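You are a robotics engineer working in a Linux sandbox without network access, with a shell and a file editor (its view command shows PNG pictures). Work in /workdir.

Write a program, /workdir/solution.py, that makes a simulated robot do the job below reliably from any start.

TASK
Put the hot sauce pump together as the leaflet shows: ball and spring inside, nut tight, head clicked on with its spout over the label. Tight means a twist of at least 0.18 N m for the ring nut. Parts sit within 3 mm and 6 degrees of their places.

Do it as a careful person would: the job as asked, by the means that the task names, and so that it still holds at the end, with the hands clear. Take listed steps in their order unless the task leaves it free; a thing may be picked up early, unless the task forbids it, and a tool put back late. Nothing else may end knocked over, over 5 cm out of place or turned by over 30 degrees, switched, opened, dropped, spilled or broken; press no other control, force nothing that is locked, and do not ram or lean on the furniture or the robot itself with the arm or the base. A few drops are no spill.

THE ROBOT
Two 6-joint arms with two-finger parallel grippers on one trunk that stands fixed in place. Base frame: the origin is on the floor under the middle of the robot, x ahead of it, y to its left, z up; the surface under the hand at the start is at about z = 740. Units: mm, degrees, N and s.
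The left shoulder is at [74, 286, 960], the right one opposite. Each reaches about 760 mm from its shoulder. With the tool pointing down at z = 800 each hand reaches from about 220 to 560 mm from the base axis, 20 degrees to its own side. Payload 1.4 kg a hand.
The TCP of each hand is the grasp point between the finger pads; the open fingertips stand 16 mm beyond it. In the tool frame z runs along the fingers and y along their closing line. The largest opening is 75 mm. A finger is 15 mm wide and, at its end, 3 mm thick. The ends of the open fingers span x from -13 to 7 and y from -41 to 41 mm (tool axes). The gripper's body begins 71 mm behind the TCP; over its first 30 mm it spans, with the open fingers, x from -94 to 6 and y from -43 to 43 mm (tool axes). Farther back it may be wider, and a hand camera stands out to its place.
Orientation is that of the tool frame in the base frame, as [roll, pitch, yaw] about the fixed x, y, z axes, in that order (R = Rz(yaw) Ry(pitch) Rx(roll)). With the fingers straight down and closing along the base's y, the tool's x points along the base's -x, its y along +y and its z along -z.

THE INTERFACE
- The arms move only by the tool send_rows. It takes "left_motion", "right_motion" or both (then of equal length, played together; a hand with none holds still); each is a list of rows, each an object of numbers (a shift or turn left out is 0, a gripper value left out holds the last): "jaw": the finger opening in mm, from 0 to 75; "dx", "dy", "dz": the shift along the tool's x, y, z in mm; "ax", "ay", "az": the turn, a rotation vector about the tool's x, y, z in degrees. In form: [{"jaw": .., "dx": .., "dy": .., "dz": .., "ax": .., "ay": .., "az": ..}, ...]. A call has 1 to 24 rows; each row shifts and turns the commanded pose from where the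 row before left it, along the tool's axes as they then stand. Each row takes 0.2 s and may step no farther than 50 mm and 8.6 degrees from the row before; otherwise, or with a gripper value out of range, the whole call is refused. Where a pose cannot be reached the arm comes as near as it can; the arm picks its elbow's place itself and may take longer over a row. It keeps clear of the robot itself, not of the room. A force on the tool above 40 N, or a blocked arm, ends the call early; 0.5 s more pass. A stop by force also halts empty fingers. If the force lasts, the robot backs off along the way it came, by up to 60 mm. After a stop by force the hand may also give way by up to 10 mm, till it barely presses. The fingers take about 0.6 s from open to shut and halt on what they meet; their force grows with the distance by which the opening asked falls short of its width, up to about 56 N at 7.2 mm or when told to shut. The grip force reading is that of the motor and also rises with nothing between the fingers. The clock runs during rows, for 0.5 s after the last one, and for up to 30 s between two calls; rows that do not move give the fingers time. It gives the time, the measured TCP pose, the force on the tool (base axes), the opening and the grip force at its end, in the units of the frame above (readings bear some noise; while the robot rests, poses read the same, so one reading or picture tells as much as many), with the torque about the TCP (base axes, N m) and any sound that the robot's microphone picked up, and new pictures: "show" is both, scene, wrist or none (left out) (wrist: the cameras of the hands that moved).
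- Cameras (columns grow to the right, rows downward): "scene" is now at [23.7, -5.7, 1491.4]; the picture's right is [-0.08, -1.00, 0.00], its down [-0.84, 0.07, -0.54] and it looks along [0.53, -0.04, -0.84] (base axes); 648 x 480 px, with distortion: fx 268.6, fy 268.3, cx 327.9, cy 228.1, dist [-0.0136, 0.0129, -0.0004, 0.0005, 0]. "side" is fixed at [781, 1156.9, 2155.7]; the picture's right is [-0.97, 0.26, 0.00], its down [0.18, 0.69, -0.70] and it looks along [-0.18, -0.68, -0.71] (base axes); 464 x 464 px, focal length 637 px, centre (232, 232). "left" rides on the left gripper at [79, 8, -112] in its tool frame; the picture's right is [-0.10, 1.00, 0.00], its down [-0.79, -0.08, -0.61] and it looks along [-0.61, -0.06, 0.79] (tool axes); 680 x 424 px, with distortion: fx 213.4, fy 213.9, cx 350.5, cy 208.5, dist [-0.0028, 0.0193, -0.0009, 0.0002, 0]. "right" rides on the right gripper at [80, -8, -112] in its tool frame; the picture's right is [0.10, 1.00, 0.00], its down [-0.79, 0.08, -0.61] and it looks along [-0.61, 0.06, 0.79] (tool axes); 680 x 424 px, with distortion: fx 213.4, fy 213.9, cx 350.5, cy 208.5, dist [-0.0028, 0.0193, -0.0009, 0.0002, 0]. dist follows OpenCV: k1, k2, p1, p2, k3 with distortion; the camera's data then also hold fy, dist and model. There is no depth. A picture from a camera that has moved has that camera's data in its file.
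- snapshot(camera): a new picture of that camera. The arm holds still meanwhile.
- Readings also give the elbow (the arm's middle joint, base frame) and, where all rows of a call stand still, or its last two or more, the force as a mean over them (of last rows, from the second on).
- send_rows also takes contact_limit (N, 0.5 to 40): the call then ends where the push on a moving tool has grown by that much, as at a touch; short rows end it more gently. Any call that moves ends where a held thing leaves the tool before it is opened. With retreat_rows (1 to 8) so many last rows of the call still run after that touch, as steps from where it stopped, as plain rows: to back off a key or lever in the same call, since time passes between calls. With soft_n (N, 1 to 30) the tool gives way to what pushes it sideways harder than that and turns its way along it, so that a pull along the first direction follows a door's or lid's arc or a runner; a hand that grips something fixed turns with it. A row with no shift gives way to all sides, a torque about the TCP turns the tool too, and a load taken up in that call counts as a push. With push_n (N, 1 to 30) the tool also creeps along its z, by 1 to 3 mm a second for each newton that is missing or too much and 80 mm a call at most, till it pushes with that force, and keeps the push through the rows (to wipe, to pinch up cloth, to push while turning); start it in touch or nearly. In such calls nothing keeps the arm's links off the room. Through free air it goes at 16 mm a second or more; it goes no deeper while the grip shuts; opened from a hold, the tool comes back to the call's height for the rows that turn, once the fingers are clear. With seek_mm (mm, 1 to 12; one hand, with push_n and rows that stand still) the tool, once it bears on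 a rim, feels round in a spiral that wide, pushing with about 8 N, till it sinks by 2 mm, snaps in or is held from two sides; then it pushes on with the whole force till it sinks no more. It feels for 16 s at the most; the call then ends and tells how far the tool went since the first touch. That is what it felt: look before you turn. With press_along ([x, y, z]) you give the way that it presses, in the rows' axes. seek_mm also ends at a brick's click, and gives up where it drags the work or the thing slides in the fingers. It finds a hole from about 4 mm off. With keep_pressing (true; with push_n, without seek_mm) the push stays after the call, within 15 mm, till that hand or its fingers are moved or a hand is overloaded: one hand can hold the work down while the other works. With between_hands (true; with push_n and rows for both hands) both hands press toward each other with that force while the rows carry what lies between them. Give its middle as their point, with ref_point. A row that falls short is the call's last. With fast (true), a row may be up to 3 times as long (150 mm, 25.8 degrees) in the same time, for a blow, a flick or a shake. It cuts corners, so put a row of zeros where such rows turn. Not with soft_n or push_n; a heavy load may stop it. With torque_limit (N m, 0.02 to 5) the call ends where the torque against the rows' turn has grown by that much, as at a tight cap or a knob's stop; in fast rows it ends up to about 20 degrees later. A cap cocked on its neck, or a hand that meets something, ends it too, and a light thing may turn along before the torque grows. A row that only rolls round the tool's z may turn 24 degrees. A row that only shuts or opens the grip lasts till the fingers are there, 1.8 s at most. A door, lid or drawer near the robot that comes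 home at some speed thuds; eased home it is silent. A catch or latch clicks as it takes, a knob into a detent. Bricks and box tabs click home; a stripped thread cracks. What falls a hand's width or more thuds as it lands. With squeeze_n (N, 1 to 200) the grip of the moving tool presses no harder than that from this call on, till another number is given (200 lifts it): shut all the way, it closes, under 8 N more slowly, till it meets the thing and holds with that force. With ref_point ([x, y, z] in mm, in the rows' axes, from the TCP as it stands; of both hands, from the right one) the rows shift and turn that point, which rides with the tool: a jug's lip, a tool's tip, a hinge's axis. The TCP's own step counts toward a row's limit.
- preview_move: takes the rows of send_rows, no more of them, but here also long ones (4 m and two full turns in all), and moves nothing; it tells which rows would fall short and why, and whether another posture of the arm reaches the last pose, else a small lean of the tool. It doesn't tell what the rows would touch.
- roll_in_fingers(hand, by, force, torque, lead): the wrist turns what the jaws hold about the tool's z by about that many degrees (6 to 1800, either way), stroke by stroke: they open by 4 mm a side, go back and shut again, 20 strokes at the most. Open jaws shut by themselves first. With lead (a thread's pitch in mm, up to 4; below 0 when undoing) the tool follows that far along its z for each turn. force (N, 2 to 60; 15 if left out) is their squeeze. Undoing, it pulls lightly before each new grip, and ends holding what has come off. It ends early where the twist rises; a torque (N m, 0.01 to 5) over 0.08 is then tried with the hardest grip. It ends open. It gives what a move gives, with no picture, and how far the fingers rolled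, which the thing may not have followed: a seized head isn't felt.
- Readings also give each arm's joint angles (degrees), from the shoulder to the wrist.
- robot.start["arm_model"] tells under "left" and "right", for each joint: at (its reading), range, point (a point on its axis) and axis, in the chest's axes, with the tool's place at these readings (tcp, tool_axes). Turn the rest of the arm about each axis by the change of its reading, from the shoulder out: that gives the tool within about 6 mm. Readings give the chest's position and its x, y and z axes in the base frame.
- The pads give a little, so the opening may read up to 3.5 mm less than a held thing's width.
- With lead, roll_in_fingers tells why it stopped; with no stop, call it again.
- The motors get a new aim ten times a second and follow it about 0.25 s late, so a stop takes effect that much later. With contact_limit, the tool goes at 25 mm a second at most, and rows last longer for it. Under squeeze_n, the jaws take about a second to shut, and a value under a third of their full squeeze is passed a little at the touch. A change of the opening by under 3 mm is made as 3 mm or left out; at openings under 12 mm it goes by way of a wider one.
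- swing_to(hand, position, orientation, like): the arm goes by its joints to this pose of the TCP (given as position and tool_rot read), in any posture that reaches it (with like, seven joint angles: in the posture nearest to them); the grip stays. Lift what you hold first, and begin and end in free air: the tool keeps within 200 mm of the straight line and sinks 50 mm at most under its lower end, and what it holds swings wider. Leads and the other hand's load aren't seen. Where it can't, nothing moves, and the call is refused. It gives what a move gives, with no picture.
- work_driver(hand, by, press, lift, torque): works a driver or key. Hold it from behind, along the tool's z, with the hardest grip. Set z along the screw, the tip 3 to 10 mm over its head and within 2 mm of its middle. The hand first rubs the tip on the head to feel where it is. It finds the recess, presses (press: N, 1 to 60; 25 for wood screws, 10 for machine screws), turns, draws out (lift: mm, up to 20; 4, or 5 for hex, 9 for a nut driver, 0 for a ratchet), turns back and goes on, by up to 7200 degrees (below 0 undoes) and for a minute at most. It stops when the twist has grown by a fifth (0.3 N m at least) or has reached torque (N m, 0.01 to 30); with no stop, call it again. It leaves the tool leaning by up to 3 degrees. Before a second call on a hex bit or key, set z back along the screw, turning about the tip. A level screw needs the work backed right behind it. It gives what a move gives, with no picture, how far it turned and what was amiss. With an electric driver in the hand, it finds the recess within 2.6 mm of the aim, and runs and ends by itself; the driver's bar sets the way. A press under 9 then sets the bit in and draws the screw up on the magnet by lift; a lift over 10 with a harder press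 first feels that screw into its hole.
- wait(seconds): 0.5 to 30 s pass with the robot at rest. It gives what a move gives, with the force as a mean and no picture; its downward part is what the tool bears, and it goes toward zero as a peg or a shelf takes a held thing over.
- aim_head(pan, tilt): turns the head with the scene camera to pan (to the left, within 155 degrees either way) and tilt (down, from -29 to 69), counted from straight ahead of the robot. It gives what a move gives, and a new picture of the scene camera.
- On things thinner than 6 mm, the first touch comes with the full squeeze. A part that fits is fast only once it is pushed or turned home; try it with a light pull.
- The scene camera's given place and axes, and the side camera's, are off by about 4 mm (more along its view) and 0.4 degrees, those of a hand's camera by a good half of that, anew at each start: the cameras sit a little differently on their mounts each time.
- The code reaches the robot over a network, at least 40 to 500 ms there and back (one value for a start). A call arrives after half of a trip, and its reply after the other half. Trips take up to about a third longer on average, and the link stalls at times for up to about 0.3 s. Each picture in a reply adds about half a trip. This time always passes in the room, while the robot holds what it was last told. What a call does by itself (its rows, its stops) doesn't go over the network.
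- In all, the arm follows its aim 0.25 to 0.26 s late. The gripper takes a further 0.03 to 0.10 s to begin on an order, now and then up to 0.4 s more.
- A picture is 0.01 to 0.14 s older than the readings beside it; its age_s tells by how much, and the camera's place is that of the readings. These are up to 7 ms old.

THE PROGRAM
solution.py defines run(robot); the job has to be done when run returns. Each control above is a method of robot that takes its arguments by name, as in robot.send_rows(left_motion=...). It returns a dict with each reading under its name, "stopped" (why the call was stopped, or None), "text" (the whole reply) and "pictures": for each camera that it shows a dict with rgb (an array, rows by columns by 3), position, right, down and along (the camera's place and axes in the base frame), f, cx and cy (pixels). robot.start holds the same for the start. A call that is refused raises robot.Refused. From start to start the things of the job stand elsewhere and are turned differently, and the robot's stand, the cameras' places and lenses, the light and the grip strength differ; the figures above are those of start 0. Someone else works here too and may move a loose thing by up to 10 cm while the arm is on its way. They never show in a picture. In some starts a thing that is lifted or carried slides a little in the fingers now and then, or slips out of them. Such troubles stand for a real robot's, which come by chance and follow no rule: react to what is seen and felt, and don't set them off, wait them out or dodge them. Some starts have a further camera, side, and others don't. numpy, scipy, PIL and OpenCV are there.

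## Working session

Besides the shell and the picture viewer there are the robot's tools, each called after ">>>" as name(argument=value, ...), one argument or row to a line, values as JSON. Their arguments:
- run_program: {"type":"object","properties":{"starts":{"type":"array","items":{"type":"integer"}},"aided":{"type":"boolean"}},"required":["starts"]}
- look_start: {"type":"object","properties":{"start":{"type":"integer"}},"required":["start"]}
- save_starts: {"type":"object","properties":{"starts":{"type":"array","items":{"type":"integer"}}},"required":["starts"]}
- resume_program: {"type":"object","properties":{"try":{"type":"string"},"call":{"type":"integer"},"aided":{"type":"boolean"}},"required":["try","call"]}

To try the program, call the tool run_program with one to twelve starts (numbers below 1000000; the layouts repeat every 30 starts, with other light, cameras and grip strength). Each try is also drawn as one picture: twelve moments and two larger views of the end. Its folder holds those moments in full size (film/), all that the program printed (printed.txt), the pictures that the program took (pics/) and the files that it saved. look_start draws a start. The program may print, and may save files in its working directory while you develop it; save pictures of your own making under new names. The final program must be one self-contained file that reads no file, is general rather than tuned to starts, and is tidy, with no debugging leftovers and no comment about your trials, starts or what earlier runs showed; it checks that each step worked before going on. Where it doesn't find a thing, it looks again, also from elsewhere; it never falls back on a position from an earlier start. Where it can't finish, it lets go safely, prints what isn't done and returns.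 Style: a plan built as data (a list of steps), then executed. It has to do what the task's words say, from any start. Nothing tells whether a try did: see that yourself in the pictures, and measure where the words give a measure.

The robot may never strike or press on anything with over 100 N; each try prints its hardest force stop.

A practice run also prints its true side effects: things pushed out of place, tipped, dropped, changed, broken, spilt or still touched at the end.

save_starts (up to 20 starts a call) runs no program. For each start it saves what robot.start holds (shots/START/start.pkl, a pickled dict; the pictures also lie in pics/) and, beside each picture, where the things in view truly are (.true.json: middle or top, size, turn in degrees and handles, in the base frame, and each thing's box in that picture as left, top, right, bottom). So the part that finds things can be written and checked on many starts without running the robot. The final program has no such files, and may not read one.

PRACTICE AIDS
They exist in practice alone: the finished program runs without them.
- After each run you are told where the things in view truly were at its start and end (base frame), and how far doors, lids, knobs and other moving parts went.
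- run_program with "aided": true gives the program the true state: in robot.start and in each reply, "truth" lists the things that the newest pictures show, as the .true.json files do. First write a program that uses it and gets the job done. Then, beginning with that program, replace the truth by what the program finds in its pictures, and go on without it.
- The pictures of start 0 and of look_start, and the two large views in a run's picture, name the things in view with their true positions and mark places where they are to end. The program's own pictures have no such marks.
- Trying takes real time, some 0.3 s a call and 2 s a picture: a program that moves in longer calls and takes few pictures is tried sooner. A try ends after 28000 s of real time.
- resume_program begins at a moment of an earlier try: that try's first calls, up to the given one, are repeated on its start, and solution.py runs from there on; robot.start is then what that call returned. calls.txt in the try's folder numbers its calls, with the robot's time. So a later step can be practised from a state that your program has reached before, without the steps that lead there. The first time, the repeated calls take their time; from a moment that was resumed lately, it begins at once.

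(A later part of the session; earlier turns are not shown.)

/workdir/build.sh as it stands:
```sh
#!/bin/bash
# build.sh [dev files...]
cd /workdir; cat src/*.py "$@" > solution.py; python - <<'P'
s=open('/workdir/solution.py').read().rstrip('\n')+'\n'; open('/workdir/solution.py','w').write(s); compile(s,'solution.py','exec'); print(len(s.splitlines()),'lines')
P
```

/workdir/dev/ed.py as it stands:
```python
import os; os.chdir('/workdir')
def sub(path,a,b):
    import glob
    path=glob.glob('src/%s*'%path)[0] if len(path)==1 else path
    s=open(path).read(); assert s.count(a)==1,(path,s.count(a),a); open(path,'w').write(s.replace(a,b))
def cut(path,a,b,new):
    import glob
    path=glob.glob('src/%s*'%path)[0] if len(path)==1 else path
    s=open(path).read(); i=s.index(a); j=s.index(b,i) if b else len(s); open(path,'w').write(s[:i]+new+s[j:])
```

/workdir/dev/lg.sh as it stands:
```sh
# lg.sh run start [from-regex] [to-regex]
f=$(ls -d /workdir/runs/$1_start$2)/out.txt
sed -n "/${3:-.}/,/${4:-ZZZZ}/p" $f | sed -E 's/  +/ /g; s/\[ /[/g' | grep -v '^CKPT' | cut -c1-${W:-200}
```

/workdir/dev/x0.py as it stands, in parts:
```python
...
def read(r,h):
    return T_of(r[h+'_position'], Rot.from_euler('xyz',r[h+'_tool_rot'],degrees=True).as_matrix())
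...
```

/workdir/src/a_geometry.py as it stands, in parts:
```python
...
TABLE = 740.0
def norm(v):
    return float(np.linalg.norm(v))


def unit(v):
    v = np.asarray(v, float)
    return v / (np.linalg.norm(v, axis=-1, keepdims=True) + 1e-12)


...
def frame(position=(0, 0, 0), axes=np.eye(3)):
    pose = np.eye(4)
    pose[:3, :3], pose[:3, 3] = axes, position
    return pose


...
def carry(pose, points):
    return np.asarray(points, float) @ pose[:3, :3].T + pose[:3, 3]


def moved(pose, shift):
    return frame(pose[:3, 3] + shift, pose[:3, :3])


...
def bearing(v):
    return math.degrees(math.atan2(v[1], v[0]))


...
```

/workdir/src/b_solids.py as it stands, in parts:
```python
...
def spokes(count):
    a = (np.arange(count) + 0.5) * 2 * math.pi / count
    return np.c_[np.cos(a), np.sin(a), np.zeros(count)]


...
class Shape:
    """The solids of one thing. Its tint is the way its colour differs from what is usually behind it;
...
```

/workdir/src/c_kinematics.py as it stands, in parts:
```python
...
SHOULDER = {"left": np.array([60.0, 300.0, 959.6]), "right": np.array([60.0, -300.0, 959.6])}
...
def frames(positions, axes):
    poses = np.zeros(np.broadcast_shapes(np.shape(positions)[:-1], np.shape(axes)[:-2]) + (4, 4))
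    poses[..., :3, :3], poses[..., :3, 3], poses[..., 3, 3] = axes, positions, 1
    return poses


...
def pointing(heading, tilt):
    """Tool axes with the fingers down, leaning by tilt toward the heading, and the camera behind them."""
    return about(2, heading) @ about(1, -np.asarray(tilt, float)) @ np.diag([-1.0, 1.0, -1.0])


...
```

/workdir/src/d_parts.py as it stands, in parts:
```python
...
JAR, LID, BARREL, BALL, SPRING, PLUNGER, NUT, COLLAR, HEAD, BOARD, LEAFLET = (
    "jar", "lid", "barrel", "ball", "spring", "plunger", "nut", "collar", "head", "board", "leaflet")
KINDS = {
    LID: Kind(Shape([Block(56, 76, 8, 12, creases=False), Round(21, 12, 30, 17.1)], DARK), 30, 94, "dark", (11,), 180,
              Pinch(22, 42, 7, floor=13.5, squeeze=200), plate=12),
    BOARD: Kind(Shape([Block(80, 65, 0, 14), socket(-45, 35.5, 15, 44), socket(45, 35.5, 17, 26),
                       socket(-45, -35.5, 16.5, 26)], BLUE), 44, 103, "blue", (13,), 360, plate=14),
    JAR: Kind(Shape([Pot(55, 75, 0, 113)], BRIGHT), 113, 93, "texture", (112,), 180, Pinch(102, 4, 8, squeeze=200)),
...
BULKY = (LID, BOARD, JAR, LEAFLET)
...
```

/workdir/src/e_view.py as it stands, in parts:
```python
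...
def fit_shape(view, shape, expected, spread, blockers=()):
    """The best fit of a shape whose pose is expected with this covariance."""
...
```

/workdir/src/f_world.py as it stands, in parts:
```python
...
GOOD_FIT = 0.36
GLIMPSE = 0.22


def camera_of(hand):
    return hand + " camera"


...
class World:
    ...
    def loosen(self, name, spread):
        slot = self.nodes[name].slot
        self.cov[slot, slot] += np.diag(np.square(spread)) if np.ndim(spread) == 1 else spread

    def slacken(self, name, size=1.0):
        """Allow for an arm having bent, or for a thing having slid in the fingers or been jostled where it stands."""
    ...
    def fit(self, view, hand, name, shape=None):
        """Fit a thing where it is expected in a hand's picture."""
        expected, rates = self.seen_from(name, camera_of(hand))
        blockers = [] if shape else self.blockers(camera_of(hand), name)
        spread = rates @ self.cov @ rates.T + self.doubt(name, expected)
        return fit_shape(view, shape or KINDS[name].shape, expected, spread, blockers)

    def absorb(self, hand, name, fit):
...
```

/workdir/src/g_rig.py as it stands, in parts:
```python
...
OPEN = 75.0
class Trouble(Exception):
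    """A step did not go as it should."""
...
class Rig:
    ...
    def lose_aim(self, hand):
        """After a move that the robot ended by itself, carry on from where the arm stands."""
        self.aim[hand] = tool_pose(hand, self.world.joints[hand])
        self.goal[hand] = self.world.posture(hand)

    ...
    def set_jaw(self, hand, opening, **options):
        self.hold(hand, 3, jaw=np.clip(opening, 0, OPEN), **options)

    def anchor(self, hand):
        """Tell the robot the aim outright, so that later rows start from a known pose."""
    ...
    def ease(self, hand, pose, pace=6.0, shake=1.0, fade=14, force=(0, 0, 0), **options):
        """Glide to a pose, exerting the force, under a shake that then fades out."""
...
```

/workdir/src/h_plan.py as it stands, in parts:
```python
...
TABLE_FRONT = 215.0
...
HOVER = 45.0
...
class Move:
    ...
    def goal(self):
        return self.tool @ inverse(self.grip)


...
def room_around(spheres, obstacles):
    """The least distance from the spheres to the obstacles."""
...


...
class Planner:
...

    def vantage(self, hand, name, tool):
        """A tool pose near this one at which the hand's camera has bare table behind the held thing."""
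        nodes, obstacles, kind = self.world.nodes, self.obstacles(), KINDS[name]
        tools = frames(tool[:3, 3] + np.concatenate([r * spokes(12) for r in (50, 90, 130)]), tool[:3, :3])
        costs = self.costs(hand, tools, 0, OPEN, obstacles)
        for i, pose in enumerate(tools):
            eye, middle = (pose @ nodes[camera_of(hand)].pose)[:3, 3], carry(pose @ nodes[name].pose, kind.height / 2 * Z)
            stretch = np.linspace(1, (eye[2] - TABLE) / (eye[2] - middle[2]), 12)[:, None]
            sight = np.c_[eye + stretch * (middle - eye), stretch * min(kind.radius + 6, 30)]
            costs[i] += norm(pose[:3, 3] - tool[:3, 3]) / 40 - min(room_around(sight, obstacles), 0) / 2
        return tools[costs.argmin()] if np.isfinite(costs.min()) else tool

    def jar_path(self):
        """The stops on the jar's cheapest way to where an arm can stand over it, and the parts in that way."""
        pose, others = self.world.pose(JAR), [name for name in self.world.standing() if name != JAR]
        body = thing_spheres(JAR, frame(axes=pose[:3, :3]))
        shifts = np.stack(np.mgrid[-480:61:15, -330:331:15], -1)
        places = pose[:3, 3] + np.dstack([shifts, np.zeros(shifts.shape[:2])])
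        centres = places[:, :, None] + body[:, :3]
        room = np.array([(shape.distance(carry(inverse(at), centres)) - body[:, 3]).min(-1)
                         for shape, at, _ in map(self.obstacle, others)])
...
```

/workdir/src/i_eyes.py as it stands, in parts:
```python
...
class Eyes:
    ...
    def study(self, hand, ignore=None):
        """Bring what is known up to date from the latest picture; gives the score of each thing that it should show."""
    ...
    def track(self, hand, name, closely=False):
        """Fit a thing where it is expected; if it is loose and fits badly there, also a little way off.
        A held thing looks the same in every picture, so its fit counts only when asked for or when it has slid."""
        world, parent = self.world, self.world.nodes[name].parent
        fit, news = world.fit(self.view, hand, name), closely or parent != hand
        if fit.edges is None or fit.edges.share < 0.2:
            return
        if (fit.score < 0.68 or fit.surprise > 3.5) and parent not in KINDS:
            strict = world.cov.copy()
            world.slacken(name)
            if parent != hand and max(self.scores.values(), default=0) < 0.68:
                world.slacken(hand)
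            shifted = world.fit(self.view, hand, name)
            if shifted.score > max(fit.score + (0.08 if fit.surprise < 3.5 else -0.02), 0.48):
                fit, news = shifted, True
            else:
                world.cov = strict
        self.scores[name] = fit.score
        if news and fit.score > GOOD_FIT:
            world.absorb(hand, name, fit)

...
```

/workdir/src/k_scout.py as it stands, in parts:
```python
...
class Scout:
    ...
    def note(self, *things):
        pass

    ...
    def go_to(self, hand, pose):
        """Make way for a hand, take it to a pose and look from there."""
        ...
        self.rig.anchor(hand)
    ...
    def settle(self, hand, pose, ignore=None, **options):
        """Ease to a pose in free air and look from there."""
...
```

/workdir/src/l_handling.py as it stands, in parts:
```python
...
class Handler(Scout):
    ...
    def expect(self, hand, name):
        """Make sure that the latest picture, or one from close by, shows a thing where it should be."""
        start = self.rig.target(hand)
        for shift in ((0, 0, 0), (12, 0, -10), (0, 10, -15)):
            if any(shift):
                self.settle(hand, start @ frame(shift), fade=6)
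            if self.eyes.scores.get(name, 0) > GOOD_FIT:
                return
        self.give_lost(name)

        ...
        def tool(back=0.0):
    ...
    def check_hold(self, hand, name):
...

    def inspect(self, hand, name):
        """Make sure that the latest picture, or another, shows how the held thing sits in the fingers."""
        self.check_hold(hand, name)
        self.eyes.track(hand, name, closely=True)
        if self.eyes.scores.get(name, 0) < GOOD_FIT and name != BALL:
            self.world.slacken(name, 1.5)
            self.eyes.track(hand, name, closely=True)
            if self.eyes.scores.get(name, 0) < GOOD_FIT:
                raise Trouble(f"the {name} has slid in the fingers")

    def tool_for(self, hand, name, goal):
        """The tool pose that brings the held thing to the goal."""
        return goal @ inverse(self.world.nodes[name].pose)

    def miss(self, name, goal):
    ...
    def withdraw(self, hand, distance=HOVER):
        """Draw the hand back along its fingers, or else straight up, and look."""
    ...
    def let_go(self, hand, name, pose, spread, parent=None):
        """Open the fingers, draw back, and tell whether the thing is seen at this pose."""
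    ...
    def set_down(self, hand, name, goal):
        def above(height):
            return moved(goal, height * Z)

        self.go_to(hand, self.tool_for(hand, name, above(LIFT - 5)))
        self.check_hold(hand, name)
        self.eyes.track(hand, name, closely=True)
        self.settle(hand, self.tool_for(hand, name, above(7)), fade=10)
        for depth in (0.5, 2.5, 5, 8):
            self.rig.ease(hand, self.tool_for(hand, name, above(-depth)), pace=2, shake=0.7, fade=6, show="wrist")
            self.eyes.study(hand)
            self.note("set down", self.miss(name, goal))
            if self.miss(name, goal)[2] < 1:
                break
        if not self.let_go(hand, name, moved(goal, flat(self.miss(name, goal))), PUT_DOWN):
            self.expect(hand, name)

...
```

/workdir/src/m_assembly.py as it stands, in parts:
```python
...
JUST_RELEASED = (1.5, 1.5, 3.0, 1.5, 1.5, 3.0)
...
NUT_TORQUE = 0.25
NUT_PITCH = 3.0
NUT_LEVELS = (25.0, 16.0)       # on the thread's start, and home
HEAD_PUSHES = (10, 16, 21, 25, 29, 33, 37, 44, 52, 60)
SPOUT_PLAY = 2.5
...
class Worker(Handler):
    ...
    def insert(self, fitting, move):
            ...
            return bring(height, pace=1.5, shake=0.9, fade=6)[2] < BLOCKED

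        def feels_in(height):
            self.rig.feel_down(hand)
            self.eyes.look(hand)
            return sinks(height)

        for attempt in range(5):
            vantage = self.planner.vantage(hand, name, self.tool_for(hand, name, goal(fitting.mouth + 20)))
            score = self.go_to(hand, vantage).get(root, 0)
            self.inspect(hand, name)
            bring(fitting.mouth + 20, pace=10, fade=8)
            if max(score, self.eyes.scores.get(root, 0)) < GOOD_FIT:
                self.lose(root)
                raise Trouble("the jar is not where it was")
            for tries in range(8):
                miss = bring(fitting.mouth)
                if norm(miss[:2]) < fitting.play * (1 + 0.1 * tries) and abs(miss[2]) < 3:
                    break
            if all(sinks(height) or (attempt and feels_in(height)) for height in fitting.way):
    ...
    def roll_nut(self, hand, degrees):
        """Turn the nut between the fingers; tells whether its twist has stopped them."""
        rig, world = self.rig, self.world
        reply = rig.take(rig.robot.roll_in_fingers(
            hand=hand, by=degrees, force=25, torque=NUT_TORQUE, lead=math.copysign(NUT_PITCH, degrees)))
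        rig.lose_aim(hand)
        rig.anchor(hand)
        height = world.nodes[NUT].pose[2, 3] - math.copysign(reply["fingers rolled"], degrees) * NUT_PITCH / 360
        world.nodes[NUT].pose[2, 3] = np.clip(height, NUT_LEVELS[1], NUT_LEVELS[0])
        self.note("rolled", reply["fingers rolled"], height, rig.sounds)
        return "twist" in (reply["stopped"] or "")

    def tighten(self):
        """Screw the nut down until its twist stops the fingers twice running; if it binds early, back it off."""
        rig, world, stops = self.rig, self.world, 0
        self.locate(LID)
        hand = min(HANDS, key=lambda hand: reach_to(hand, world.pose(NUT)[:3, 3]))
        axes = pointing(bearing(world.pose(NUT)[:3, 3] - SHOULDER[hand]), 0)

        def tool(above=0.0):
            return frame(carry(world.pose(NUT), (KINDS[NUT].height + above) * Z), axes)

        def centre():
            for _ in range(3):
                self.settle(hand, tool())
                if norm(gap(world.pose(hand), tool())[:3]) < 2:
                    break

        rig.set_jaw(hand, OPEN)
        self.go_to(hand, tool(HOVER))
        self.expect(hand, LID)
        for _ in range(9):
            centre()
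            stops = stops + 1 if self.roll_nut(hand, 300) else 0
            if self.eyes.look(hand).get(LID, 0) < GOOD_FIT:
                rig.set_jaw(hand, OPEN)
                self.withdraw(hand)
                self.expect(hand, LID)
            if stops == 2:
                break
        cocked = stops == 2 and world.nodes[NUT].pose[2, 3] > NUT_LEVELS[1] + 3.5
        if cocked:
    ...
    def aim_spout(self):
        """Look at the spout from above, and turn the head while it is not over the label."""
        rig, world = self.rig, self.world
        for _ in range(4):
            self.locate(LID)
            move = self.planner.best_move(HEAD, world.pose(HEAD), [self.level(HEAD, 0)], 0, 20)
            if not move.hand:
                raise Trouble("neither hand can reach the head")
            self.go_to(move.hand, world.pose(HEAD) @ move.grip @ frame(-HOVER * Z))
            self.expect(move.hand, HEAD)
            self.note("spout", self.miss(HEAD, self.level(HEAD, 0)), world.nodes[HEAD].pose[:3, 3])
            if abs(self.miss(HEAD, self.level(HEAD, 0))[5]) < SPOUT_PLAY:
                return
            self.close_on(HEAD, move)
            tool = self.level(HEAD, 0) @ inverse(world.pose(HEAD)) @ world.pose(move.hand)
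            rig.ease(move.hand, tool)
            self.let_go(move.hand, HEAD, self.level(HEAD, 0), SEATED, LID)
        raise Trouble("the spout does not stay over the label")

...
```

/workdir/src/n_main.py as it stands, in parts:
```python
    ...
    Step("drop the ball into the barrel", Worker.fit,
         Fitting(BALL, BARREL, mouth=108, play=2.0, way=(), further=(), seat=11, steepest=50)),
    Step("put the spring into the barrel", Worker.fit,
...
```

```bash
cd /workdir && for s in 31 40 42 33; do echo "## $s"; W=200 bash dev/lg.sh 026 $s "click the head" | grep -v "pic " | head -48; done
```

```text
## 31
===== click the head on
 [381 1442s] relay head left 37.12972983592707 [370. 360.] 29.999999999999996
 [387 1461s] pick miss [-1.23 -1.57 0.92]
 [389 1464s] grip 36.7 59.3
 after pick head [572, 381] z[768, 798] yaw-68.0 tilt1
 [395 1481s] set down [-1.31 0.21 -0.52 0.03 0.09 -0.02]
 after set_down head [326, 337] z[740, 769] yaw-59.0 tilt0
 [398 1487s] fit head left 19.37723963455515 0.0
 [404 1503s] pick miss [-0.34 -0.7 -0.44]
 [406 1505s] grip 36.4 58.9
 after pick head [325, 337] z[773, 803] yaw-59.0 tilt1
 [412 1524s] brought 106 [-0.87 -0.26 -1.04 0.05 0.34 -0.11]
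 [413 1529s] brought 86 [-1.34 0.38 -1.39 0.2 -0.08 -0.12]
 [414 1533s] brought 86 [-0.39 -0.06 -0.11 0.01 0.01 0.07]
 [415 1537s] brought 73 [0.65 -0.58 5.09 -0.24 -0.7 -0.23]
 [416 1539s] pressed 10 [0.1, -0.6, 13.2] 
 [417 1541s] pressed 16 [-1.5, 1.1, 16.4] 
 SOUND ['heard: snap']
 [418 1543s] pressed 21 [-2.0, 1.1, 19.7] snap
 TRUTH head [352, 40] z[911, 945] yaw79.0 tilt2 | jar [310, 49] z[740, 853] yaw78.0 tilt0 | plunger [311, 49] z[845, 926] yaw15.0 tilt0 cpu 4
===== turn the spout over the label
 [425 1560s] spout [-0.03 0.03 0. 0.05 0.06 0.89] [-0.33 -0.52 66.31]
 TRUTH head [352, 40] z[911, 945] yaw79.0 tilt2 | jar [310, 49] z[740, 853] yaw78.0 tilt0 | plunger [311, 49] z[845, 926] yaw15.0 tilt0 cpu 0
===== take the hands away
 TRUTH lid [310, 48] z[845, 875] yaw78.0 tilt0
 | board [470, -180] z[740, 784] yaw-90.0 tilt0
 | jar [310, 49] z[740, 853] yaw78.0 tilt0
 | leaflet [763, 12] z[740, 1005] yaw-91.0 tilt0
 | nut [310, 48] z[861, 882] yaw-139.0 tilt0
 | head [352, 40] z[911, 945] yaw79.0 tilt2
 | collar [310, 49] z[882, 896] yaw-16.0 tilt0
 | barrel [310, 49] z[774, 878] yaw7.0 tilt0
 | plunger [311, 49] z[845, 926] yaw15.0 tilt0
 | spring [310, 48] z[805, 845] yaw84.0 tilt0
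 | ball [309, 48] z[785, 801] yaw7.0 tilt7 cpu 0
The pump is together.
## 40
===== click the head on
 [352 1198s] relay head left 38.63838175817079 [340. 150.] 20.0
 [360 1224s] pick miss [-4.16 1.68 -5.02]
 [361 1227s] pick miss [-1.73 1.66 -1.45]
 [363 1230s] grip 36.9 60.2
 after pick head [603, 109] z[771, 801] yaw70.0 tilt1
 [369 1247s] set down [0.95 -1.03 2.48 0. -0.23 -0.3 ]
 [370 1249s] set down [1.94 -1.49 1.75 -0.23 -0.33 -0.04]
 [371 1252s] set down [2.17 -1.97 1.58 -0.15 -0.38 -0.43]
 [372 1255s] set down [2.34 -1.9 1.38 -0.3 -0.41 -0.26]
 after set_down head [392, 123] z[740, 769] yaw60.0 tilt0
 [375 1262s] fit head right 23.112324327898538 10.000000000000002
 [384 1288s] pick miss [-1.14 4.36 7.89]
 [385 1292s] pick miss [2.58 -1.87 -2.42]
 [386 1296s] pick miss [2.07 -1.05 -1.69]
 [388 1299s] grip 36.4 59.7
 after pick head [393, 122] z[772, 802] yaw61.0 tilt1
 [395 1323s] brought 106 [-0.56 -3.26 -1.91 -0.44 0.41 -0.02]
 [396 1328s] brought 86 [-0.77 -0.5 0.76 -0.21 0.11 0.16]
 [397 1332s] brought 86 [-0.83 -0.5 -1.54 -0.17 0.25 0.17]
 [398 1336s] brought 86 [-0.14 0.02 1.31 -0.07 -0.07 0.17]
 [399 1340s] brought 73 [0.41 1.46 4.39 0.48 -0.35 0.2 ]
 [400 1342s] pressed 10 [0.2, -0.4, 11.8] 
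 [401 1343s] pressed 16 [-1.2, -1.4, 14.6] 
 [402 1345s] pressed 21 [-1.6, -1.1, 19.6] 
 [403 1347s] pressed 25 [-1.0, -0.3, 22.0] 
 SOUND ['heard: snap']
 [404 1349s] pressed 29 [-0.3, 0.2, 26.0] snap
 TRUTH head [305, -18] z[909, 942] yaw-168.0 tilt2 | jar [315, -63] z[740, 853] yaw-168.0 tilt0 | plunger [315, -62] z[845, 927] yaw29.0 tilt3 cpu 6
===== turn the spout over the label
 shifted board 0.64->0.72 [-1.32 -0.54 0.87 0.34 0.18 -0.01]
 [411 1366s] spout [0.08 -0.07 0. -0.15 -0.15 2.29] [-0.51 -2.09 66.5 ]
 TRUTH head [305, -18] z[909, 942] yaw-168.0 tilt2 | jar [315, -63] z[740, 853] yaw-168.0 tilt0 | plunger [315, -62] z[845, 927] yaw29.0 tilt3 cpu 0
===== take the hands away
 TRUTH lid [315, -62] z[845, 875] yaw-169.0 tilt0
 | board [467, -291] z[740, 784] yaw-87.0 tilt0
 | jar [315, -63] z[740, 853] yaw-168.0 tilt0
 | leaflet [811, -35] z[740, 1005] yaw-83.0 tilt0
 | nut [315, -62] z[861, 882] yaw-85.0 tilt0
 | head [305, -18] z[909, 942] yaw-168.0 tilt2
 | collar [315, -62] z[882, 896] yaw150.0 tilt0
 | barrel [315, -63] z[774, 878] yaw-4.0 tilt0
 | plunger [315, -62] z[845, 927] yaw29.0 tilt3
 | spring [316, -64] z[805, 845] yaw-129.0 tilt0
 | ball [314, -63] z[783, 803] yaw-168.0 tilt160 cpu 0
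The pump is together.
## 42
===== click the head on
 [364 1270s] fit head left 19.949062934943722 20.0
 shifted head 0.00->0.85 [-2.59 -3.32 2.61 -0.69 -2.53 0.86]
 [370 1289s] pick miss [-2.92 -0.11 2.41]
 [371 1293s] pick miss [-0.58 -2.58 3.58]
 [372 1297s] pick miss [-1.37 -0.1 2.02]
 [374 1299s] grip 37.0 57.2
 after pick head [517, 294] z[770, 800] yaw-167.0 tilt1
 [379 1315s] brought 106 [-1.29 -1.13 -2.06 0.03 0.22 -0.15]
 [380 1319s] brought 86 [-0.96 0.27 -3.98 0.53 0.21 0.04]
 [381 1323s] brought 86 [-0.53 -0.41 -1.52 0.26 0.11 -0.02]
 [382 1327s] brought 86 [-0.75 -0.07 -1.22 0.13 0.08 0.12]
 [383 1331s] brought 86 [-0.95 0.54 -1.94 0.31 0.12 -0.08]
 [384 1335s] brought 86 [1.21 0.05 -0.06 0.02 -0.08 -0.1 ]
 [385 1340s] brought 86 [-0.66 0.27 -0.77 0.14 0.1 -0.11]
 [386 1344s] brought 73 [1.4 -1.81 2.91 -0.59 -0.57 -0.02]
 [387 1346s] pressed 10 [1.1, -1.3, 8.5] 
 [388 1348s] pressed 16 [-0.5, 2.3, 13.0] 
 [389 1349s] pressed 21 [-1.1, 1.8, 18.0] 
 [390 1351s] pressed 25 [-1.7, 2.1, 21.5] 
 SOUND ['heard: snap']
 [391 1353s] pressed 29 [0.7, -0.3, 24.6] snap
 TRUTH head [270, -52] z[912, 943] yaw-101.0 tilt1 | jar [313, -60] z[740, 853] yaw-99.0 tilt0 | plunger [312, -60] z[845, 926] yaw98.0 tilt0 cpu 4
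===== turn the spout over the label
 [400 1376s] spout [0.01 -0.01 0. -0.02 -0.01 -1.28] [-0.61 0.43 66.16]
 TRUTH head [270, -52] z[912, 943] yaw-101.0 tilt1 | jar [313, -60] z[740, 853] yaw-99.0 tilt0 | plunger [312, -60] z[845, 926] yaw98.0 tilt0 cpu 0
===== take the hands away
 TRUTH lid [312, -60] z[845, 875] yaw81.0 tilt0
 | board [378, -246] z[740, 784] yaw-95.0 tilt0
 | jar [313, -60] z[740, 853] yaw-99.0 tilt0
 | leaflet [799, -89] z[740, 1005] yaw-94.0 tilt0
 | nut [312, -60] z[861, 882] yaw45.0 tilt0
 | head [270, -52] z[912, 943] yaw-101.0 tilt1
 | collar [311, -60] z[882, 896] yaw94.0 tilt0
 | barrel [311, -60] z[774, 878] yaw150.0 tilt0
 | plunger [312, -60] z[845, 926] yaw98.0 tilt0
 | spring [312, -60] z[805, 845] yaw101.0 tilt180
 | ball [312, -61] z[784, 802] yaw13.0 tilt12 cpu 0
The pump is together.
## 33
===== click the head on
 [263 960s] fit head left 23.595172789349476 20.0
 shifted head 0.00->0.90 [-7.83 -3.12 -1.22 -0.51 -2.99 0.97]
 [269 979s] pick miss [-0.58 0.84 -1.27]
 [271 982s] grip 36.9 58.6
 after pick head [539, 258] z[772, 802] yaw180.0 tilt1
 shifted lid 0.50->0.62 [-0.73 -0.38 1.4 -0.49 0.72 -0.23]
 [276 1000s] brought 106 [1.05 2.73 -1.11 0.31 0.42 1.12]
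 [277 1005s] brought 86 [0.63 1.35 -6.18 0.62 0.49 0.41]
 [278 1009s] brought 86 [-0.69 0.4 -1.75 0.3 0.07 0.06]
 [279 1013s] brought 86 [0.07 -0.36 0.42 -0.01 -0.09 0.27]
 [280 1017s] brought 73 [1.33 -0.15 6.67 -0.67 -0.82 -0.15]
 [282 1024s] brought 106 [-2.06 0.71 0.32 -0.04 0.2 0.04]
 [286 1035s] brought 106 [-0.13 -0.12 -1.07 0.07 0.15 -0.08]
 [287 1040s] brought 86 [0.37 0.68 -2.08 0.13 0.23 0.34]
 [288 1044s] brought 86 [1.2 0.43 0.24 -0.1 -0.14 0.16]
 [289 1048s] brought 86 [-1.23 0.82 -2.78 0.45 0.31 0.21]
 [290 1052s] brought 86 [0.09 -1.02 0.14 -0.02 -0.01 0.03]
 [291 1056s] brought 86 [-0.28 -0.31 -3. 0.24 0.15 0.1 ]
 [292 1060s] brought 86 [-1.11 0.74 -1.95 0.21 0.14 0.01]
 [293 1064s] brought 86 [0.49 -1.65 1.3 -0.38 -0.19 0.2 ]
 [294 1068s] brought 86 [-0.77 0.76 -1.32 0.22 0.05 0.19]
 [295 1072s] brought 73 [1.66 -0.08 6.79 -0.69 -0.82 -0.14]
 [299 1097s] brought 73 [3.17 0.82 4.12 -0.27 -0.36 -0.35]
 [300 1099s] pressed 10 [0.0, -0.7, 9.4] 
 [301 1101s] pressed 16 [-0.3, 0.3, 13.0] 
 [302 1103s] pressed 21 [-0.4, -0.4, 18.4] 
 [303 1105s] pressed 25 [-0.2, 0.8, 22.8] 
 [304 1107s] pressed 29 [-0.9, 1.9, 23.6] 
 SOUND ['heard: snap']
 [305 1108s] pressed 33 [-0.7, 1.4, 26.0] snap
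 shifted lid 0.64->0.74 [0.12 0.53 -0.44 -0.12 0.6 0.65]
 TRUTH head [273, -69] z[912, 943] yaw-75.0 tilt1 | jar [314, -59] z[740, 853] yaw-74.0 tilt0 | plunger [314, -59] z[845, 926] yaw-96.0 tilt0 cpu 4
===== turn the spout over the label
 !! TROUBLE the head is not where it was @ give_lost < expect < aim_spout < carry_out < carry_out < run
turn the spout over the label: the head is not where it was
 recover; truth: lid [313, -59] z[845, 875] yaw106.0 tilt0 | jar [314, -59] z[740, 853] yaw-74.0 tilt0 | nut [313, -59] z[861, 882] yaw88.0 tilt0 | head [273, -69] z[912, 943] yaw-75.0 tilt1 | collar 
 !! TROUBLE the head is not where it was @ give_lost < expect < aim_spout < carry_out < carry_out < run
turn the spout over the label: the head is not where it was
 recover; truth: lid [313, -59] z[845, 875] yaw106.0 tilt0 | jar [314, -59] z[740, 853] yaw-74.0 tilt0 | nut [313, -59] z[861, 882] yaw88.0 tilt0 | head [273, -69] z[912, 943] yaw-75.0 tilt1 | collar 
 !! TROUBLE the head is not where it was @ give_lost < expect < aim_spout < carry_out < carry_out < run
turn the spout over the label: the head is not where it was
 recover; truth: lid [313, -59] z[845, 875] yaw106.0 tilt0 | jar [314, -59] z[740, 853] yaw-74.0 tilt0 | nut [313, -59] z[861, 882] yaw88.0 tilt0 | head [273, -69] z[912, 943] yaw-75.0 tilt1 | collar 
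 !! TROUBLE the head is not where it was @ give_lost < expect < aim_spout < carry_out < carry_out < run
turn the spout over the label: the head is not where it was
 recover; truth: lid [313, -59] z[845, 875] yaw106.0 tilt0 | jar [314, -59] z[740, 853] yaw-74.0 tilt0 | nut [313, -59] z[861, 882] yaw88.0 tilt0 | head [273, -69] z[912, 943] yaw-75.0 tilt1 | collar 
 !! TROUBLE the head is not where it was @ give_lost < expect < aim_spout < carry_out < carry_out < run
turn the spout over the label: the head is not where it was
```

```bash
cd /workdir && mkdir -p bak/05 && cp src/* bak/05/ && cat > /tmp/e2.py <<'E'
exec(open('/workdir/dev/ed.py').read())
# 1 tighten
sub('m','''        rig.lose_aim(hand)
        rig.anchor(hand)
        height =''','''        rig.lose_aim(hand)
        rig.set_jaw(hand, OPEN)
        rig.anchor(hand)
        height =''')
sub('m',"axes = pointing(bearing(world.pose(NUT)[:3, 3] - SHOULDER[hand]), 0)","axes = pointing(bearing(world.pose(NUT)[:3, 3] - SHOULDER[hand]) + NUT_HEAD_START, 0)")
sub('m',"NUT_PITCH = 3.0\n","NUT_PITCH = 3.0\nNUT_HEAD_START = 25.0           # degrees by which the wrist is turned back before it rolls the nut\n")
sub('m',"for _ in range(9):\n            centre()\n            stops = stops + 1 if self.roll_nut(hand, 300)","for _ in range(15):\n            centre()\n            stops = stops + 1 if self.roll_nut(hand, 200)")
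sub('m','''GOOD_FIT:
                rig.set_jaw(hand, OPEN)
                self.withdraw(hand)''','''GOOD_FIT:
                centre()
                self.withdraw(hand)''')
sub('m','''        rig.set_jaw(hand, OPEN)
        self.settle(hand, tool())
        self.withdraw(hand)
        if cocked''','''        self.settle(hand, tool())
        self.withdraw(hand)
        if cocked''')
# 2 ball
sub('n',"steepest=50","steepest=30")
sub('f','''        return fit_shape(view, shape or KINDS[name].shape, expected, spread, blockers)
''','''        shapes = [shape or KINDS[name].shape]
        if name == BALL and norm(expected[:3, 3]) < CLOSE_RANGE:
            shapes.append(Shape(shapes[0].solids))
        return max((fit_shape(view, each, expected, spread, blockers) for each in shapes), key=lambda fit: fit.score)
''')
sub('f',"GLIMPSE = 0.22\n","GLIMPSE = 0.22\nCLOSE_RANGE = 220.0     # within this the ball shows a plain outline too\n")
sub('i','''            strict = world.cov.copy()
            world.slacken(name)
''','''            strict = world.cov.copy()
            steepness = unit(world.pose(camera_of(hand))[:3, 3] - world.pose(name)[:3, 3])[2]
            world.slacken(name, 1.0 if parent else min(steepness / 0.55, 1.0) ** 2)
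''')
# 3 spout
sub('m','''            self.go_to(move.hand, world.pose(HEAD) @ move.grip @ frame(-HOVER * Z))
            self.expect''','''            world.loosen(HEAD, JUST_RELEASED)
            self.go_to(move.hand, world.pose(HEAD) @ move.grip @ frame(-HOVER * Z))
            self.expect''')
# 4 vantages
cut('h','    def vantage(','    def jar_path','''    def vantages(self, hand, name, tool):
        """Tool poses near this one at which the hand's camera has bare table behind the held thing, the best first."""
        nodes, obstacles, kind = self.world.nodes, self.obstacles(), KINDS[name]
        tools = frames(tool[:3, 3] + np.concatenate([r * spokes(12) for r in (50, 90, 130)]), tool[:3, :3])
        costs = self.costs(hand, tools, 0, OPEN, obstacles)
        for i, pose in enumerate(tools):
            eye, middle = (pose @ nodes[camera_of(hand)].pose)[:3, 3], carry(pose @ nodes[name].pose, kind.height / 2 * Z)
            stretch = np.linspace(1, (eye[2] - TABLE) / (eye[2] - middle[2]), 12)[:, None]
            sight = np.c_[eye + stretch * (middle - eye), stretch * min(kind.radius + 6, 60 if name in BULKY else 30)]
            clutter = max(-room_around(sight, obstacles), TABLE_FRONT + sight[-1, 3] - sight[-1, 0], 0)
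            costs[i] += norm(pose[:3, 3] - tool[:3, 3]) / 40 + clutter / 2
        found = []
        for pose in tools[np.argsort(costs)[:np.isfinite(costs).sum()]]:
            if all(norm(pose[:3, 3] - other[:3, 3]) > 80 for other in found):
                found.append(pose)
        return found[:3] or [tool]

''')
cut('l','    def inspect(','    def tool_for','''    def inspect(self, hand, name, tool):
        """Look at the held thing from places near a tool pose until it shows how it sits in the fingers."""
        for vantage in self.planner.vantages(hand, name, tool):
            self.go_to(hand, vantage)
            self.check_hold(hand, name)
            for slack in (0.0, 1.5):
                strict = self.world.cov.copy()
                self.world.slacken(name, slack)
                self.eyes.track(hand, name, closely=True)
                if self.eyes.scores.get(name, 0) > GOOD_FIT or name == BALL:
                    return
                self.world.cov = strict
        raise Trouble(f"the {name} has slid in the fingers")

''')
sub('m','''            vantage = self.planner.vantage(hand, name, self.tool_for(hand, name, goal(fitting.mouth + 20)))
            score = self.go_to(hand, vantage).get(root, 0)
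            self.inspect(hand, name)
''','''            self.inspect(hand, name, self.tool_for(hand, name, goal(fitting.mouth + 20)))
            score = self.eyes.scores.get(root, 0)
''')
# 5 set down
sub('l','''        for depth in (0.5, 2.5, 5, 8):''','''        for depth in (0, 2.5, 5):''')
sub('l','''            if self.miss(name, goal)[2] < 1:''','''            if self.miss(name, goal)[2] < max(2, 0) or self.miss(name, goal)[2] + depth > 4.5 and depth:''')
sub('l','''            if self.miss(name, goal)[2] < max(2, 0) or self.miss(name, goal)[2] + depth > 4.5 and depth:''','''            if not 2 < self.miss(name, goal)[2] < (4.5 - depth if depth else math.inf):''')
E
python /tmp/e2.py && ./build.sh dev/hook.py dev/d1.py && sed -n '/def set_down/,/def relay/p' src/l_handling.py
```

```text
2511 lines
    def set_down(self, hand, name, goal):
        def above(height):
            return moved(goal, height * Z)

        self.go_to(hand, self.tool_for(hand, name, above(LIFT - 5)))
        self.check_hold(hand, name)
        self.eyes.track(hand, name, closely=True)
        self.settle(hand, self.tool_for(hand, name, above(7)), fade=10)
        for depth in (0, 2.5, 5):
            self.rig.ease(hand, self.tool_for(hand, name, above(-depth)), pace=2, shake=0.7, fade=6, show="wrist")
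            self.eyes.study(hand)
            self.note("set down", self.miss(name, goal))
            if not 2 < self.miss(name, goal)[2] < (4.5 - depth if depth else math.inf):
                break
        if not self.let_go(hand, name, moved(goal, flat(self.miss(name, goal))), PUT_DOWN):
            self.expect(hand, name)

    def relay(self, name, hands, **options):
```

```bash
cd /workdir && cat > /tmp/e3.py <<'E'
exec(open('/workdir/dev/ed.py').read())
cut('l','        for depth in (0, 2.5, 5):','        if not self.let_go(hand, name, moved(goal','''        depth = 0.5
        for _ in range(2):
            self.rig.ease(hand, self.tool_for(hand, name, above(-depth)), pace=2, shake=0.7, fade=6, show="wrist")
            self.eyes.study(hand)
            self.note("set down", self.miss(name, goal))
            if self.miss(name, goal)[2] < 2:
                break
            depth += self.miss(name, goal)[2]
''')
E
python /tmp/e3.py && ./build.sh dev/hook.py dev/d1.py; nproc
```

```text
2513 lines
2
```

>>> run_program(
  starts=[62,67,54,44,46,38,50,55,59,41,39,48],
  aided=true,
)

```text
start 62: the program ran to its end; ended at 1332 s after 372 calls; force stops 0; side effects: none; picture: runs/027_start62/film.png
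truly, at the start (base frame, mm): steel sauce jar middle [568.0, 6.0, 796.0], turned 32.0 degrees; pump lid middle [374.0, -48.0, 755.0], turned -86.0 degrees; pump barrel middle [259.0, -193.0, 792.0], turned 95.0 degrees; valve ball middle [349.0, -268.0, 761.0], turned -26.0 degrees; pump spring middle [416.0, -194.0, 774.0], turned -132.0 degrees; pump plunger middle [353.0, -395.0, 780.0], turned 76.0 degrees; portion collar middle [386.0, 54.0, 747.0], turned -96.0 degrees; ring nut middle [533.0, -423.0, 750.0], turned -32.0 degrees; spout head middle [556.0, 259.0, 754.0], turned -15.0 degrees; drying board middle [345.0, -229.0, 762.0], turned -100.0 degrees
truly, at the end (base frame, mm): steel sauce jar middle [402.0, 231.0, 796.0], turned 31.0 degrees; pump lid middle [402.0, 231.0, 860.0], turned 30.0 degrees; portion collar middle [402.0, 230.0, 889.0], turned -73.0 degrees; ring nut middle [402.0, 231.0, 871.0], turned 173.0 degrees; spout head middle [424.0, 195.0, 926.0], turned 32.0 degrees; drying board middle [345.0, -229.0, 762.0], turned -100.0 degrees

start 67: the program ran to its end; ended at 1928 s after 494 calls; force stops 0; side effects: none; picture: runs/027_start67/film.png
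truly, at the start (base frame, mm): steel sauce jar middle [633.0, -53.0, 796.0], turned -175.0 degrees; pump lid middle [704.0, 198.0, 755.0], turned 98.0 degrees; pump barrel middle [406.0, -117.0, 792.0], turned -60.0 degrees; valve ball middle [433.0, -51.0, 747.0], turned -170.0 degrees; pump spring middle [520.0, -505.0, 760.0], turned -70.0 degrees; pump plunger middle [448.0, -349.0, 780.0], turned -141.0 degrees; portion collar middle [453.0, 198.0, 747.0], turned -36.0 degrees; ring nut middle [652.0, -505.0, 750.0], turned 9.0 degrees; spout head middle [544.0, 154.0, 754.0], turned 17.0 degrees
truly, at the end (base frame, mm): steel sauce jar middle [319.0, 31.0, 796.0], turned -175.0 degrees; pump lid middle [319.0, 32.0, 860.0], turned 5.0 degrees; pump plunger middle [319.0, 32.0, 885.0], turned -31.0 degrees; portion collar middle [319.0, 32.0, 889.0], turned 146.0 degrees; ring nut middle [319.0, 32.0, 872.0], turned 97.0 degrees; spout head middle [316.0, 75.0, 926.0], turned -175.0 degrees; drying board middle [488.0, -212.0, 762.0], turned -92.0 degrees

start 54: the simulator could not run this start; take another

start 44: the simulator could not run this start; take another

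start 46: the program ran to its end; ended at 2087 s after 539 calls; force stops 0; side effects: none; picture: runs/027_start46/film.png
truly, at the start (base frame, mm): steel sauce jar middle [545.0, -61.0, 796.0], turned -127.0 degrees; pump lid middle [251.0, 128.0, 755.0], turned -169.0 degrees; pump barrel middle [387.0, -275.0, 806.0], turned -151.0 degrees; valve ball middle [533.0, -462.0, 747.0], turned 128.0 degrees; pump spring middle [361.0, -153.0, 751.0], turned -131.0 degrees; pump plunger middle [474.0, -411.0, 780.0], turned 27.0 degrees; portion collar middle [378.0, -101.0, 747.0], turned 77.0 degrees; ring nut middle [601.0, -218.0, 750.0], turned 152.0 degrees; spout head middle [498.0, 198.0, 754.0], turned 86.0 degrees; drying board middle [395.0, -268.0, 762.0], turned -62.0 degrees
truly, at the end (base frame, mm): steel sauce jar middle [306.0, 45.0, 796.0], turned -132.0 degrees; pump lid middle [307.0, 45.0, 860.0], turned -132.0 degrees; portion collar middle [307.0, 45.0, 889.0], turned 95.0 degrees; ring nut middle [307.0, 45.0, 871.0], turned -175.0 degrees; spout head middle [274.0, 72.0, 926.0], turned -130.0 degrees; drying board middle [395.0, -268.0, 762.0], turned -62.0 degrees

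start 38: the simulator could not run this start; take another

start 50: the simulator could not run this start; take another

start 55: the simulator could not run this start; take another

start 59: the program ran to its end; ended at 671 s after 228 calls; force stops 0; side effects: none; picture: runs/027_start59/film.png
truly, at the start (base frame, mm): steel sauce jar middle [719.0, -1.0, 796.0], turned 6.0 degrees; pump lid middle [617.0, 185.0, 755.0], turned 2.0 degrees; pump barrel middle [480.0, 173.0, 792.0], turned 28.0 degrees; valve ball middle [713.0, 108.0, 747.0], turned -132.0 degrees; pump spring middle [439.0, -138.0, 760.0], turned 149.0 degrees; pump plunger middle [446.0, -226.0, 780.0], turned -24.0 degrees; portion collar middle [507.0, 229.0, 747.0], turned -32.0 degrees; ring nut middle [609.0, -277.0, 750.0], turned 68.0 degrees; spout head middle [371.0, 199.0, 754.0], turned -134.0 degrees; drying board middle [570.0, -130.0, 762.0], turned -90.0 degrees
truly, at the end (base frame, mm): steel sauce jar middle [461.0, 62.0, 796.0], turned 5.0 degrees; pump lid middle [409.0, 322.0, 755.0], turned 29.0 degrees; pump barrel middle [286.0, -92.0, 792.0], turned -15.0 degrees; valve ball middle [798.0, 30.0, 747.0], turned -63.0 degrees; pump spring middle [439.0, -138.0, 760.0], turned 149.0 degrees; pump plunger middle [446.0, -226.0, 780.0], turned -24.0 degrees; portion collar middle [507.0, 229.0, 747.0], turned -32.0 degrees; ring nut middle [609.0, -277.0, 750.0], turned 68.0 degrees; spout head middle [329.0, 240.0, 754.0], turned -150.0 degrees

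start 41: the program ran to its end; ended at 1860 s after 488 calls; force stops 0; side effects: none; picture: runs/027_start41/film.png
truly, at the start (base frame, mm): steel sauce jar middle [489.0, -141.0, 796.0], turned 17.0 degrees; pump lid middle [500.0, 65.0, 755.0], turned -112.0 degrees; pump barrel middle [362.0, -37.0, 792.0], turned -54.0 degrees; valve ball middle [392.0, -359.0, 747.0], turned 151.0 degrees; pump plunger middle [606.0, -146.0, 780.0], turned 77.0 degrees; portion collar middle [348.0, -167.0, 747.0], turned -157.0 degrees; ring nut middle [396.0, -519.0, 750.0], turned 1.0 degrees; spout head middle [443.0, 233.0, 754.0], turned 76.0 degrees; drying board middle [576.0, -344.0, 762.0], turned -71.0 degrees
truly, at the end (base frame, mm): steel sauce jar middle [314.0, -58.0, 796.0], turned 19.0 degrees; pump lid middle [314.0, -59.0, 860.0], turned -161.0 degrees; pump plunger middle [313.0, -59.0, 885.0], turned 102.0 degrees; portion collar middle [314.0, -59.0, 889.0], turned -175.0 degrees; ring nut middle [314.0, -59.0, 871.0], turned 73.0 degrees; spout head middle [328.0, -100.0, 926.0], turned 19.0 degrees; drying board middle [576.0, -344.0, 762.0], turned -71.0 degrees

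start 39: the program ran to its end; ended at 753 s after 267 calls; force stops 11, the hardest at 44 N; side effects: sp lid is still touched; picture: runs/027_start39/film.png
truly, at the start (base frame, mm): steel sauce jar middle [505.0, -163.0, 796.0], turned -100.0 degrees; pump lid middle [411.0, 2.0, 755.0], turned -81.0 degrees; pump barrel middle [360.0, -136.0, 792.0], turned 30.0 degrees; valve ball middle [436.0, -538.0, 747.0], turned -11.0 degrees; pump spring middle [337.0, -259.0, 760.0], turned -141.0 degrees; pump plunger middle [566.0, -375.0, 780.0], turned 18.0 degrees; portion collar middle [386.0, -103.0, 747.0], turned 105.0 degrees; ring nut middle [469.0, -484.0, 750.0], turned -170.0 degrees; spout head middle [614.0, 141.0, 754.0], turned 77.0 degrees; drying board middle [470.0, -330.0, 762.0], turned -90.0 degrees; pump leaflet middle [719.0, -160.0, 873.0], turned -88.0 degrees
truly, at the end (base frame, mm): steel sauce jar middle [319.0, -59.0, 796.0], turned -81.0 degrees; pump lid middle [369.0, 279.0, 803.0], turned -102.0 degrees; pump barrel middle [389.0, 280.0, 782.0], turned 79.0 degrees; valve ball middle [436.0, -538.0, 747.0], turned -11.0 degrees; pump spring middle [337.0, -259.0, 760.0], turned -141.0 degrees; pump plunger middle [566.0, -375.0, 780.0], turned 18.0 degrees; portion collar middle [218.0, -66.0, 747.0], turned 124.0 degrees; ring nut middle [469.0, -484.0, 750.0], turned -170.0 degrees; spout head middle [614.0, 141.0, 754.0], turned 77.0 degrees; drying board middle [470.0, -330.0, 762.0], turned -90.0 degrees

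start 48: the simulator could not run this start; take another
```

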